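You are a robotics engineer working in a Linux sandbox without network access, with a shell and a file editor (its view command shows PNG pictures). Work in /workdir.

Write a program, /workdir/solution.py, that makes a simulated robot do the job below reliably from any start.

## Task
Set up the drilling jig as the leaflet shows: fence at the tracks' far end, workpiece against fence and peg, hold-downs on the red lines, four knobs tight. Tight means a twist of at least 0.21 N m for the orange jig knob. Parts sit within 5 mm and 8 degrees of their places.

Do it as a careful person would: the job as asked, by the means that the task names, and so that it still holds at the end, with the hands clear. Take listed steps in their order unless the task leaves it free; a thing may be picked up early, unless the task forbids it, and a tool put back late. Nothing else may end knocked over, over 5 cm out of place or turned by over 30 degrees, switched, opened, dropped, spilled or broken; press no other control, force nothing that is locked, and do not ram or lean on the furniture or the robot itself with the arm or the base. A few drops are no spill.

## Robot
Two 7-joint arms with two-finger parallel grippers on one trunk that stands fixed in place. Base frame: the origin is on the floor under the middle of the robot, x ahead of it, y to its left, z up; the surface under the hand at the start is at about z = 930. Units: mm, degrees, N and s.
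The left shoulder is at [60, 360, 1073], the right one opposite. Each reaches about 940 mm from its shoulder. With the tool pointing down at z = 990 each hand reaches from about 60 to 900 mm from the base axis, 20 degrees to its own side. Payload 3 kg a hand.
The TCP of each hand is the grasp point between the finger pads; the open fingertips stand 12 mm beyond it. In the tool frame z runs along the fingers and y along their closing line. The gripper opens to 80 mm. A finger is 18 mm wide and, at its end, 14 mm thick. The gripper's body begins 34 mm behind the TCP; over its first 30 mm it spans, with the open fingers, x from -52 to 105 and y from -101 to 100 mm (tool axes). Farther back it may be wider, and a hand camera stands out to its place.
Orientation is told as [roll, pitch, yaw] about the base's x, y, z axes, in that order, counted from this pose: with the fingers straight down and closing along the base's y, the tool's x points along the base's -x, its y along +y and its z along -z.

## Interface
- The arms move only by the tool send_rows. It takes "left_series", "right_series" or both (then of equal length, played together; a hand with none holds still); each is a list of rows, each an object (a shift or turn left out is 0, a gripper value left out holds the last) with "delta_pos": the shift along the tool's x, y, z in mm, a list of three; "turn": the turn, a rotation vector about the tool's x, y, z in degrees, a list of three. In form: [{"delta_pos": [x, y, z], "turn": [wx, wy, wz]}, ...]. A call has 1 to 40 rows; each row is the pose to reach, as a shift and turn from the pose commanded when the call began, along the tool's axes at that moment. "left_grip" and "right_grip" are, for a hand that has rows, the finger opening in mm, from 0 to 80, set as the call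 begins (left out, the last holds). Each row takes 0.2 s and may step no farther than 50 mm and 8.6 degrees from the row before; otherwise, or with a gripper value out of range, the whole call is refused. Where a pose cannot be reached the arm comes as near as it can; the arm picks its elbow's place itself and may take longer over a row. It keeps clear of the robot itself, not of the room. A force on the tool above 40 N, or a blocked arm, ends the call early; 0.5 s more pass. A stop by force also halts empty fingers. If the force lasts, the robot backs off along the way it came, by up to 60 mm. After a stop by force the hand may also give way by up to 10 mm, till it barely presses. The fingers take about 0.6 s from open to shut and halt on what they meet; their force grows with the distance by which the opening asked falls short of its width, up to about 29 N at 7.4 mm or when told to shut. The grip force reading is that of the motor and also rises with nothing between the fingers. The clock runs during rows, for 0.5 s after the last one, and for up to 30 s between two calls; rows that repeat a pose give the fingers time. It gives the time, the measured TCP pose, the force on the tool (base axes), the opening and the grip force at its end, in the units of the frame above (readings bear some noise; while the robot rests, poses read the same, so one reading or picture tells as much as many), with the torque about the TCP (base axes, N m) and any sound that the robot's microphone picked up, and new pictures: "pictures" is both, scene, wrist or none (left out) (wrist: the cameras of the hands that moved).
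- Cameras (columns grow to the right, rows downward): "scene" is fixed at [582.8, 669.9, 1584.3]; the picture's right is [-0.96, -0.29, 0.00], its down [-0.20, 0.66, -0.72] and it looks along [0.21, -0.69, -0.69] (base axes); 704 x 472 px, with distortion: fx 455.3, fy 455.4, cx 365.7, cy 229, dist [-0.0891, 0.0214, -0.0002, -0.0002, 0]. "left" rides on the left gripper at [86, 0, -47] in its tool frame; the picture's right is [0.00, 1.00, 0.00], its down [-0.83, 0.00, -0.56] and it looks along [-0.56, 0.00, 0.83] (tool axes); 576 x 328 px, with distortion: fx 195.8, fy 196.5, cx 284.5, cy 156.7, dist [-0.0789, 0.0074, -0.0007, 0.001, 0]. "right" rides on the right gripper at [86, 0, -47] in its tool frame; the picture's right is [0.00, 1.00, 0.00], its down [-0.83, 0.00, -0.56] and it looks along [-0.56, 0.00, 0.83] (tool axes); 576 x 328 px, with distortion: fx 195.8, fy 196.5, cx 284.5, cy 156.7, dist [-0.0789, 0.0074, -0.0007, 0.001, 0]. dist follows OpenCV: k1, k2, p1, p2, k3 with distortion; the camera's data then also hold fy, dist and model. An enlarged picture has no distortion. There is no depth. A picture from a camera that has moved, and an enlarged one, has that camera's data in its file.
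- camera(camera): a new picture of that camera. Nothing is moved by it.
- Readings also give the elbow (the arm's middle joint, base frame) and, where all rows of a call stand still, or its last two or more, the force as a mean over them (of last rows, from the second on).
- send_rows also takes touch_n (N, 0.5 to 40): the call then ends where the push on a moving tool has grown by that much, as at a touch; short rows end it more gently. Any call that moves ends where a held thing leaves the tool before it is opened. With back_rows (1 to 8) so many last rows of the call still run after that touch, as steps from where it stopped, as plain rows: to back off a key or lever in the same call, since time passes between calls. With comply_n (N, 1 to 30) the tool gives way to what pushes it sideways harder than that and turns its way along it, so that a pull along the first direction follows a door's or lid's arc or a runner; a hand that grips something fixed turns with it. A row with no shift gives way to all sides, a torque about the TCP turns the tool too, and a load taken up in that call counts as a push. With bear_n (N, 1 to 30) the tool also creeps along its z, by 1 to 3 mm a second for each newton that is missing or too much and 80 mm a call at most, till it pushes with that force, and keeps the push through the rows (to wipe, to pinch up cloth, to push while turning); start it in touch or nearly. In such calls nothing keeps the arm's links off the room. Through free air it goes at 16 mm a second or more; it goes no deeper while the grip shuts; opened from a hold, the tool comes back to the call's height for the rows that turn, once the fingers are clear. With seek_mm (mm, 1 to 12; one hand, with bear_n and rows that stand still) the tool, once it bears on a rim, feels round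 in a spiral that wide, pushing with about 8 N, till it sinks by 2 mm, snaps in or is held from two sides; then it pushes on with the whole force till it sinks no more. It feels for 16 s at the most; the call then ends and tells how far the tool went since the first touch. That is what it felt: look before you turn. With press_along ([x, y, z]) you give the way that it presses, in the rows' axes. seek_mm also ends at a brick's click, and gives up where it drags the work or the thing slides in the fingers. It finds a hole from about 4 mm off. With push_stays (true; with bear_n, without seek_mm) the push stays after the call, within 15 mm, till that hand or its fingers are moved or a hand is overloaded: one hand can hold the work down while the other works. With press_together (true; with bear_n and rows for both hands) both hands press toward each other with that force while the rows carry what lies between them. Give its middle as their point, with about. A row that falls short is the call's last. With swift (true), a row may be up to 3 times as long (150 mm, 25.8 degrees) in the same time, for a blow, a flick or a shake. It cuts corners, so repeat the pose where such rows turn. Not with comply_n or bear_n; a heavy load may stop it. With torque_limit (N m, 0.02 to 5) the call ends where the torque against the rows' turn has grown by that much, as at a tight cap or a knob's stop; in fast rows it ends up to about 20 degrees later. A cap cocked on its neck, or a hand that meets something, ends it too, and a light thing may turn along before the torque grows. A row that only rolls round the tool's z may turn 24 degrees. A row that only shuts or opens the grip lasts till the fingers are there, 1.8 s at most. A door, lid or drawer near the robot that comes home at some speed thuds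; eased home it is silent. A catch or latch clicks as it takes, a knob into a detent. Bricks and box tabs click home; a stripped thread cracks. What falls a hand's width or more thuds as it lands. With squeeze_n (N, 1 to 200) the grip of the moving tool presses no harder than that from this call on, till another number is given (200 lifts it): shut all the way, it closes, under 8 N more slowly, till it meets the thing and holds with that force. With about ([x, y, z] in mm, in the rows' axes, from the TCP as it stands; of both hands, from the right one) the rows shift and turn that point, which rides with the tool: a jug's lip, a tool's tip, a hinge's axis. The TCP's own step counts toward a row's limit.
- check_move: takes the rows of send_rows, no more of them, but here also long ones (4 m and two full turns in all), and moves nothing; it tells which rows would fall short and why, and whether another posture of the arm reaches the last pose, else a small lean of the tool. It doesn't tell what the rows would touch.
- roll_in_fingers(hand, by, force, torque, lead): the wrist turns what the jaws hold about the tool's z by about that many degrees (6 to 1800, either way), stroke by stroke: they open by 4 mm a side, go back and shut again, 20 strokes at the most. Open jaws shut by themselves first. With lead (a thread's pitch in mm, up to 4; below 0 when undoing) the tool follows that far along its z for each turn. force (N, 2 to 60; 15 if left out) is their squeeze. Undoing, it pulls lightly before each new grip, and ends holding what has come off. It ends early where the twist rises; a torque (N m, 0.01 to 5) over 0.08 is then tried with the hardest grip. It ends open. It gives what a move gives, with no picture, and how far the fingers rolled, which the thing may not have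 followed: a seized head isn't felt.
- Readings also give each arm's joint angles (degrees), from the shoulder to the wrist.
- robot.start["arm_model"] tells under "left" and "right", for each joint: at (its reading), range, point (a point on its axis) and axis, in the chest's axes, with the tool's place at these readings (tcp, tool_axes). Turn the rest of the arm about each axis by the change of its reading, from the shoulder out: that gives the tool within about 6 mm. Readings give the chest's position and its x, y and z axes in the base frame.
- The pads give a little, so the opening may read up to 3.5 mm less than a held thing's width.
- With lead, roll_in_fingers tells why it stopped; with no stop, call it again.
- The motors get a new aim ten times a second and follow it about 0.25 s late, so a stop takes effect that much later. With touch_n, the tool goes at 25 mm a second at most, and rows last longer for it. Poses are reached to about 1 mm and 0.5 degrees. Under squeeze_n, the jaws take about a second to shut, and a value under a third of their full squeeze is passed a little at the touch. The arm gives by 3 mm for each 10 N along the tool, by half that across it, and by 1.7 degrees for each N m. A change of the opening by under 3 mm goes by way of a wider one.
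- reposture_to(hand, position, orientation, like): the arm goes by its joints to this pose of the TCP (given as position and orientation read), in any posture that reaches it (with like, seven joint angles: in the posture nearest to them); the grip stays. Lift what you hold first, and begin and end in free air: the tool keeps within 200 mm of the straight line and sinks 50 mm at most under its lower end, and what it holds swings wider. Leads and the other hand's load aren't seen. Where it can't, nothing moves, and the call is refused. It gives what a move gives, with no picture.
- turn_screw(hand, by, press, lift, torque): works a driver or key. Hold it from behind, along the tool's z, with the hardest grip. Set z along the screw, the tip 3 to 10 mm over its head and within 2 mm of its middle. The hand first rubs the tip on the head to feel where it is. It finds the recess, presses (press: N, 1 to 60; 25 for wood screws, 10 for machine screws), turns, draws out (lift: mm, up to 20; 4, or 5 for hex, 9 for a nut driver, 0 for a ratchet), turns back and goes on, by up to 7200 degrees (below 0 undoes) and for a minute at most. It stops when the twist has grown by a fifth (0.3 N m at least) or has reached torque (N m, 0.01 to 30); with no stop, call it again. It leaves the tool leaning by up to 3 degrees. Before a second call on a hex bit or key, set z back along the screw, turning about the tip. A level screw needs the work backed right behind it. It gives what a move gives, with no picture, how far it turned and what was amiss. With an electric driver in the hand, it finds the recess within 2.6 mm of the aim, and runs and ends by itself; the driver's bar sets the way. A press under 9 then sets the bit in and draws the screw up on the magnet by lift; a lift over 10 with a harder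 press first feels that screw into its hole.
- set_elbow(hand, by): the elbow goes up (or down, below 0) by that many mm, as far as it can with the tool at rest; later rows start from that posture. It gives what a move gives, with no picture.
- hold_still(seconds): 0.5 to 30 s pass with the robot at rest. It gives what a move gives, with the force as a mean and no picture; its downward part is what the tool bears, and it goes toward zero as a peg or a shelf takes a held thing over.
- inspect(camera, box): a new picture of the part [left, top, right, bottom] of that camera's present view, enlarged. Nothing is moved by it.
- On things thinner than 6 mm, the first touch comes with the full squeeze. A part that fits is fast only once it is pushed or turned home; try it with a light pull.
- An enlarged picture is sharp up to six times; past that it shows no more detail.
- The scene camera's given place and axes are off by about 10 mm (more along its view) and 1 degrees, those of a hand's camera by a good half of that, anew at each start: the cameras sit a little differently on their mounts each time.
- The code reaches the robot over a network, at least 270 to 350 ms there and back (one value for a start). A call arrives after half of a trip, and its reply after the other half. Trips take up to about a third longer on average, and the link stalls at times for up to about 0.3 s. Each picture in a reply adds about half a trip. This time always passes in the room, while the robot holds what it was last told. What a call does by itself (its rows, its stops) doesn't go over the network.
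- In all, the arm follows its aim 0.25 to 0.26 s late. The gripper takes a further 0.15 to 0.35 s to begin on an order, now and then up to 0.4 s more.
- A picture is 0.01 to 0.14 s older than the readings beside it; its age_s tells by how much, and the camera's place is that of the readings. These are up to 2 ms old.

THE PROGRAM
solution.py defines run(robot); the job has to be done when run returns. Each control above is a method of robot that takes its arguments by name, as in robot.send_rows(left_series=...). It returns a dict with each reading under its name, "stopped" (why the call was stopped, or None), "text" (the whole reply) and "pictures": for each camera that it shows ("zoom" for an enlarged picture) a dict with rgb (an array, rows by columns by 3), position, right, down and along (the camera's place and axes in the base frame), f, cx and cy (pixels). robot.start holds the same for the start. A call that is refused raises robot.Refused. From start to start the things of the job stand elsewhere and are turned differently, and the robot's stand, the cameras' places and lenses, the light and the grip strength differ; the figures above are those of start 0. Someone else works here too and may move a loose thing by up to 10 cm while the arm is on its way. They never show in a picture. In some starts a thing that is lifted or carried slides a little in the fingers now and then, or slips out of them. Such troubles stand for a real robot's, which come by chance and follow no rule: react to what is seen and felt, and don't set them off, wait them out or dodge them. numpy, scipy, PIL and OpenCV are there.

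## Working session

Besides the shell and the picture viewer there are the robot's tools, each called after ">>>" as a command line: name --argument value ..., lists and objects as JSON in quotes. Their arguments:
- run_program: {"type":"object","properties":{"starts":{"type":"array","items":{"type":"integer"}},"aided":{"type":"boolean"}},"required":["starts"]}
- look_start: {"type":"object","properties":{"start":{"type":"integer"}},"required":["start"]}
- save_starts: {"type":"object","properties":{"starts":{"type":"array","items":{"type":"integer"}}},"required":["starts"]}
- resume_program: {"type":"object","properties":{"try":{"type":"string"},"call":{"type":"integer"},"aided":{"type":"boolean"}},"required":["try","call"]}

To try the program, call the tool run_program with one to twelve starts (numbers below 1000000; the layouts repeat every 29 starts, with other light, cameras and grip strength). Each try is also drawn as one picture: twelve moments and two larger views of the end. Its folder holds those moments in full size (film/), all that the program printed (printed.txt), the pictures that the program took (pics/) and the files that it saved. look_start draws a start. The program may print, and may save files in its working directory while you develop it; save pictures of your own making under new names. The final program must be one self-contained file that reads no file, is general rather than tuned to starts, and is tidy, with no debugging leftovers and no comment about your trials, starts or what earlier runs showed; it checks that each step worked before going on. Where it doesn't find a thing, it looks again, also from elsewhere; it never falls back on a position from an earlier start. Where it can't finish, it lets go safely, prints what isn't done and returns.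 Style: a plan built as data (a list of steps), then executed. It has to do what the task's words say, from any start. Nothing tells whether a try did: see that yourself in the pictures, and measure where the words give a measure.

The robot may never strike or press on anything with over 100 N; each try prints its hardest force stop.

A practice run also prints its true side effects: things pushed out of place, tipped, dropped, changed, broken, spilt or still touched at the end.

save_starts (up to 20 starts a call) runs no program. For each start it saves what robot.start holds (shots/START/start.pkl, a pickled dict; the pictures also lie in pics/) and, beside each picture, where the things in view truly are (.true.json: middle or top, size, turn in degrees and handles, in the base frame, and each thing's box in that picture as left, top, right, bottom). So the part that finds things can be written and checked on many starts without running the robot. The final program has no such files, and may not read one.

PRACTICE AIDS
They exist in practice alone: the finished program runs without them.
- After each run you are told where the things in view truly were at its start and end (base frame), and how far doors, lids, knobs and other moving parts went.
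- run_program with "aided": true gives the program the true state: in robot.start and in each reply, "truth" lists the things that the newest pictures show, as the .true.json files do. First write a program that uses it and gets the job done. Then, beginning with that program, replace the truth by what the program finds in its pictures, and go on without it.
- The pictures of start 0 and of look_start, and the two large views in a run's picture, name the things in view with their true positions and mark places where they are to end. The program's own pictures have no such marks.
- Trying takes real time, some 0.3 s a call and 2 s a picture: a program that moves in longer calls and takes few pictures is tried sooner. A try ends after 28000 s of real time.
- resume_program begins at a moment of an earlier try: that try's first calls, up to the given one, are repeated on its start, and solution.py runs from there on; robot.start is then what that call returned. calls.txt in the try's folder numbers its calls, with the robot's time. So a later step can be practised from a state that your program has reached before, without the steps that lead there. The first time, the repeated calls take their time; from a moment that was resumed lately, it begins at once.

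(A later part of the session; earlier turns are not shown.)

View /workdir/dev/m221.png

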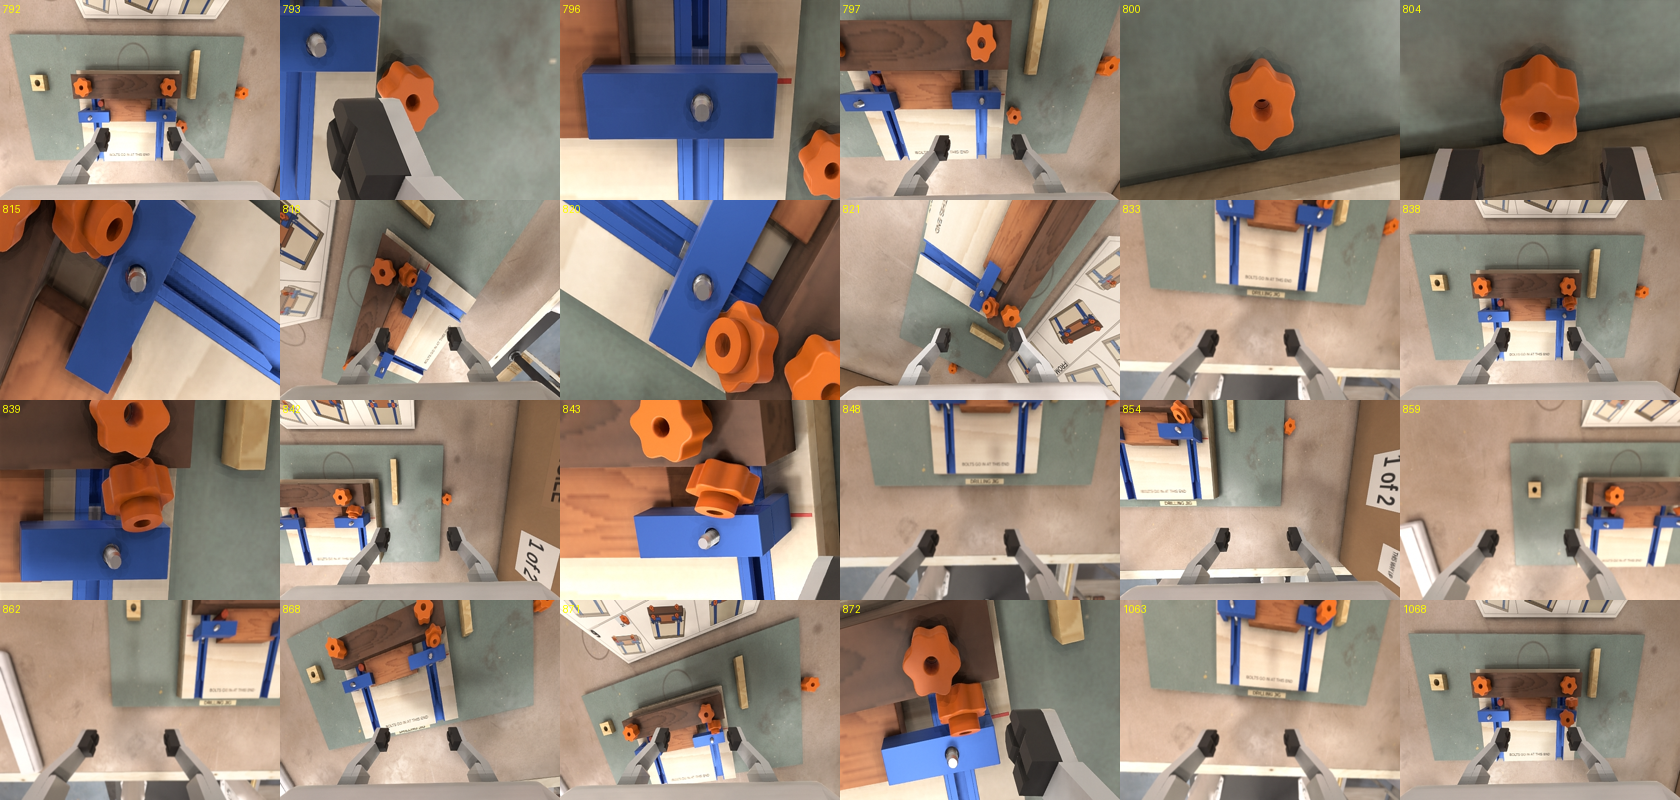

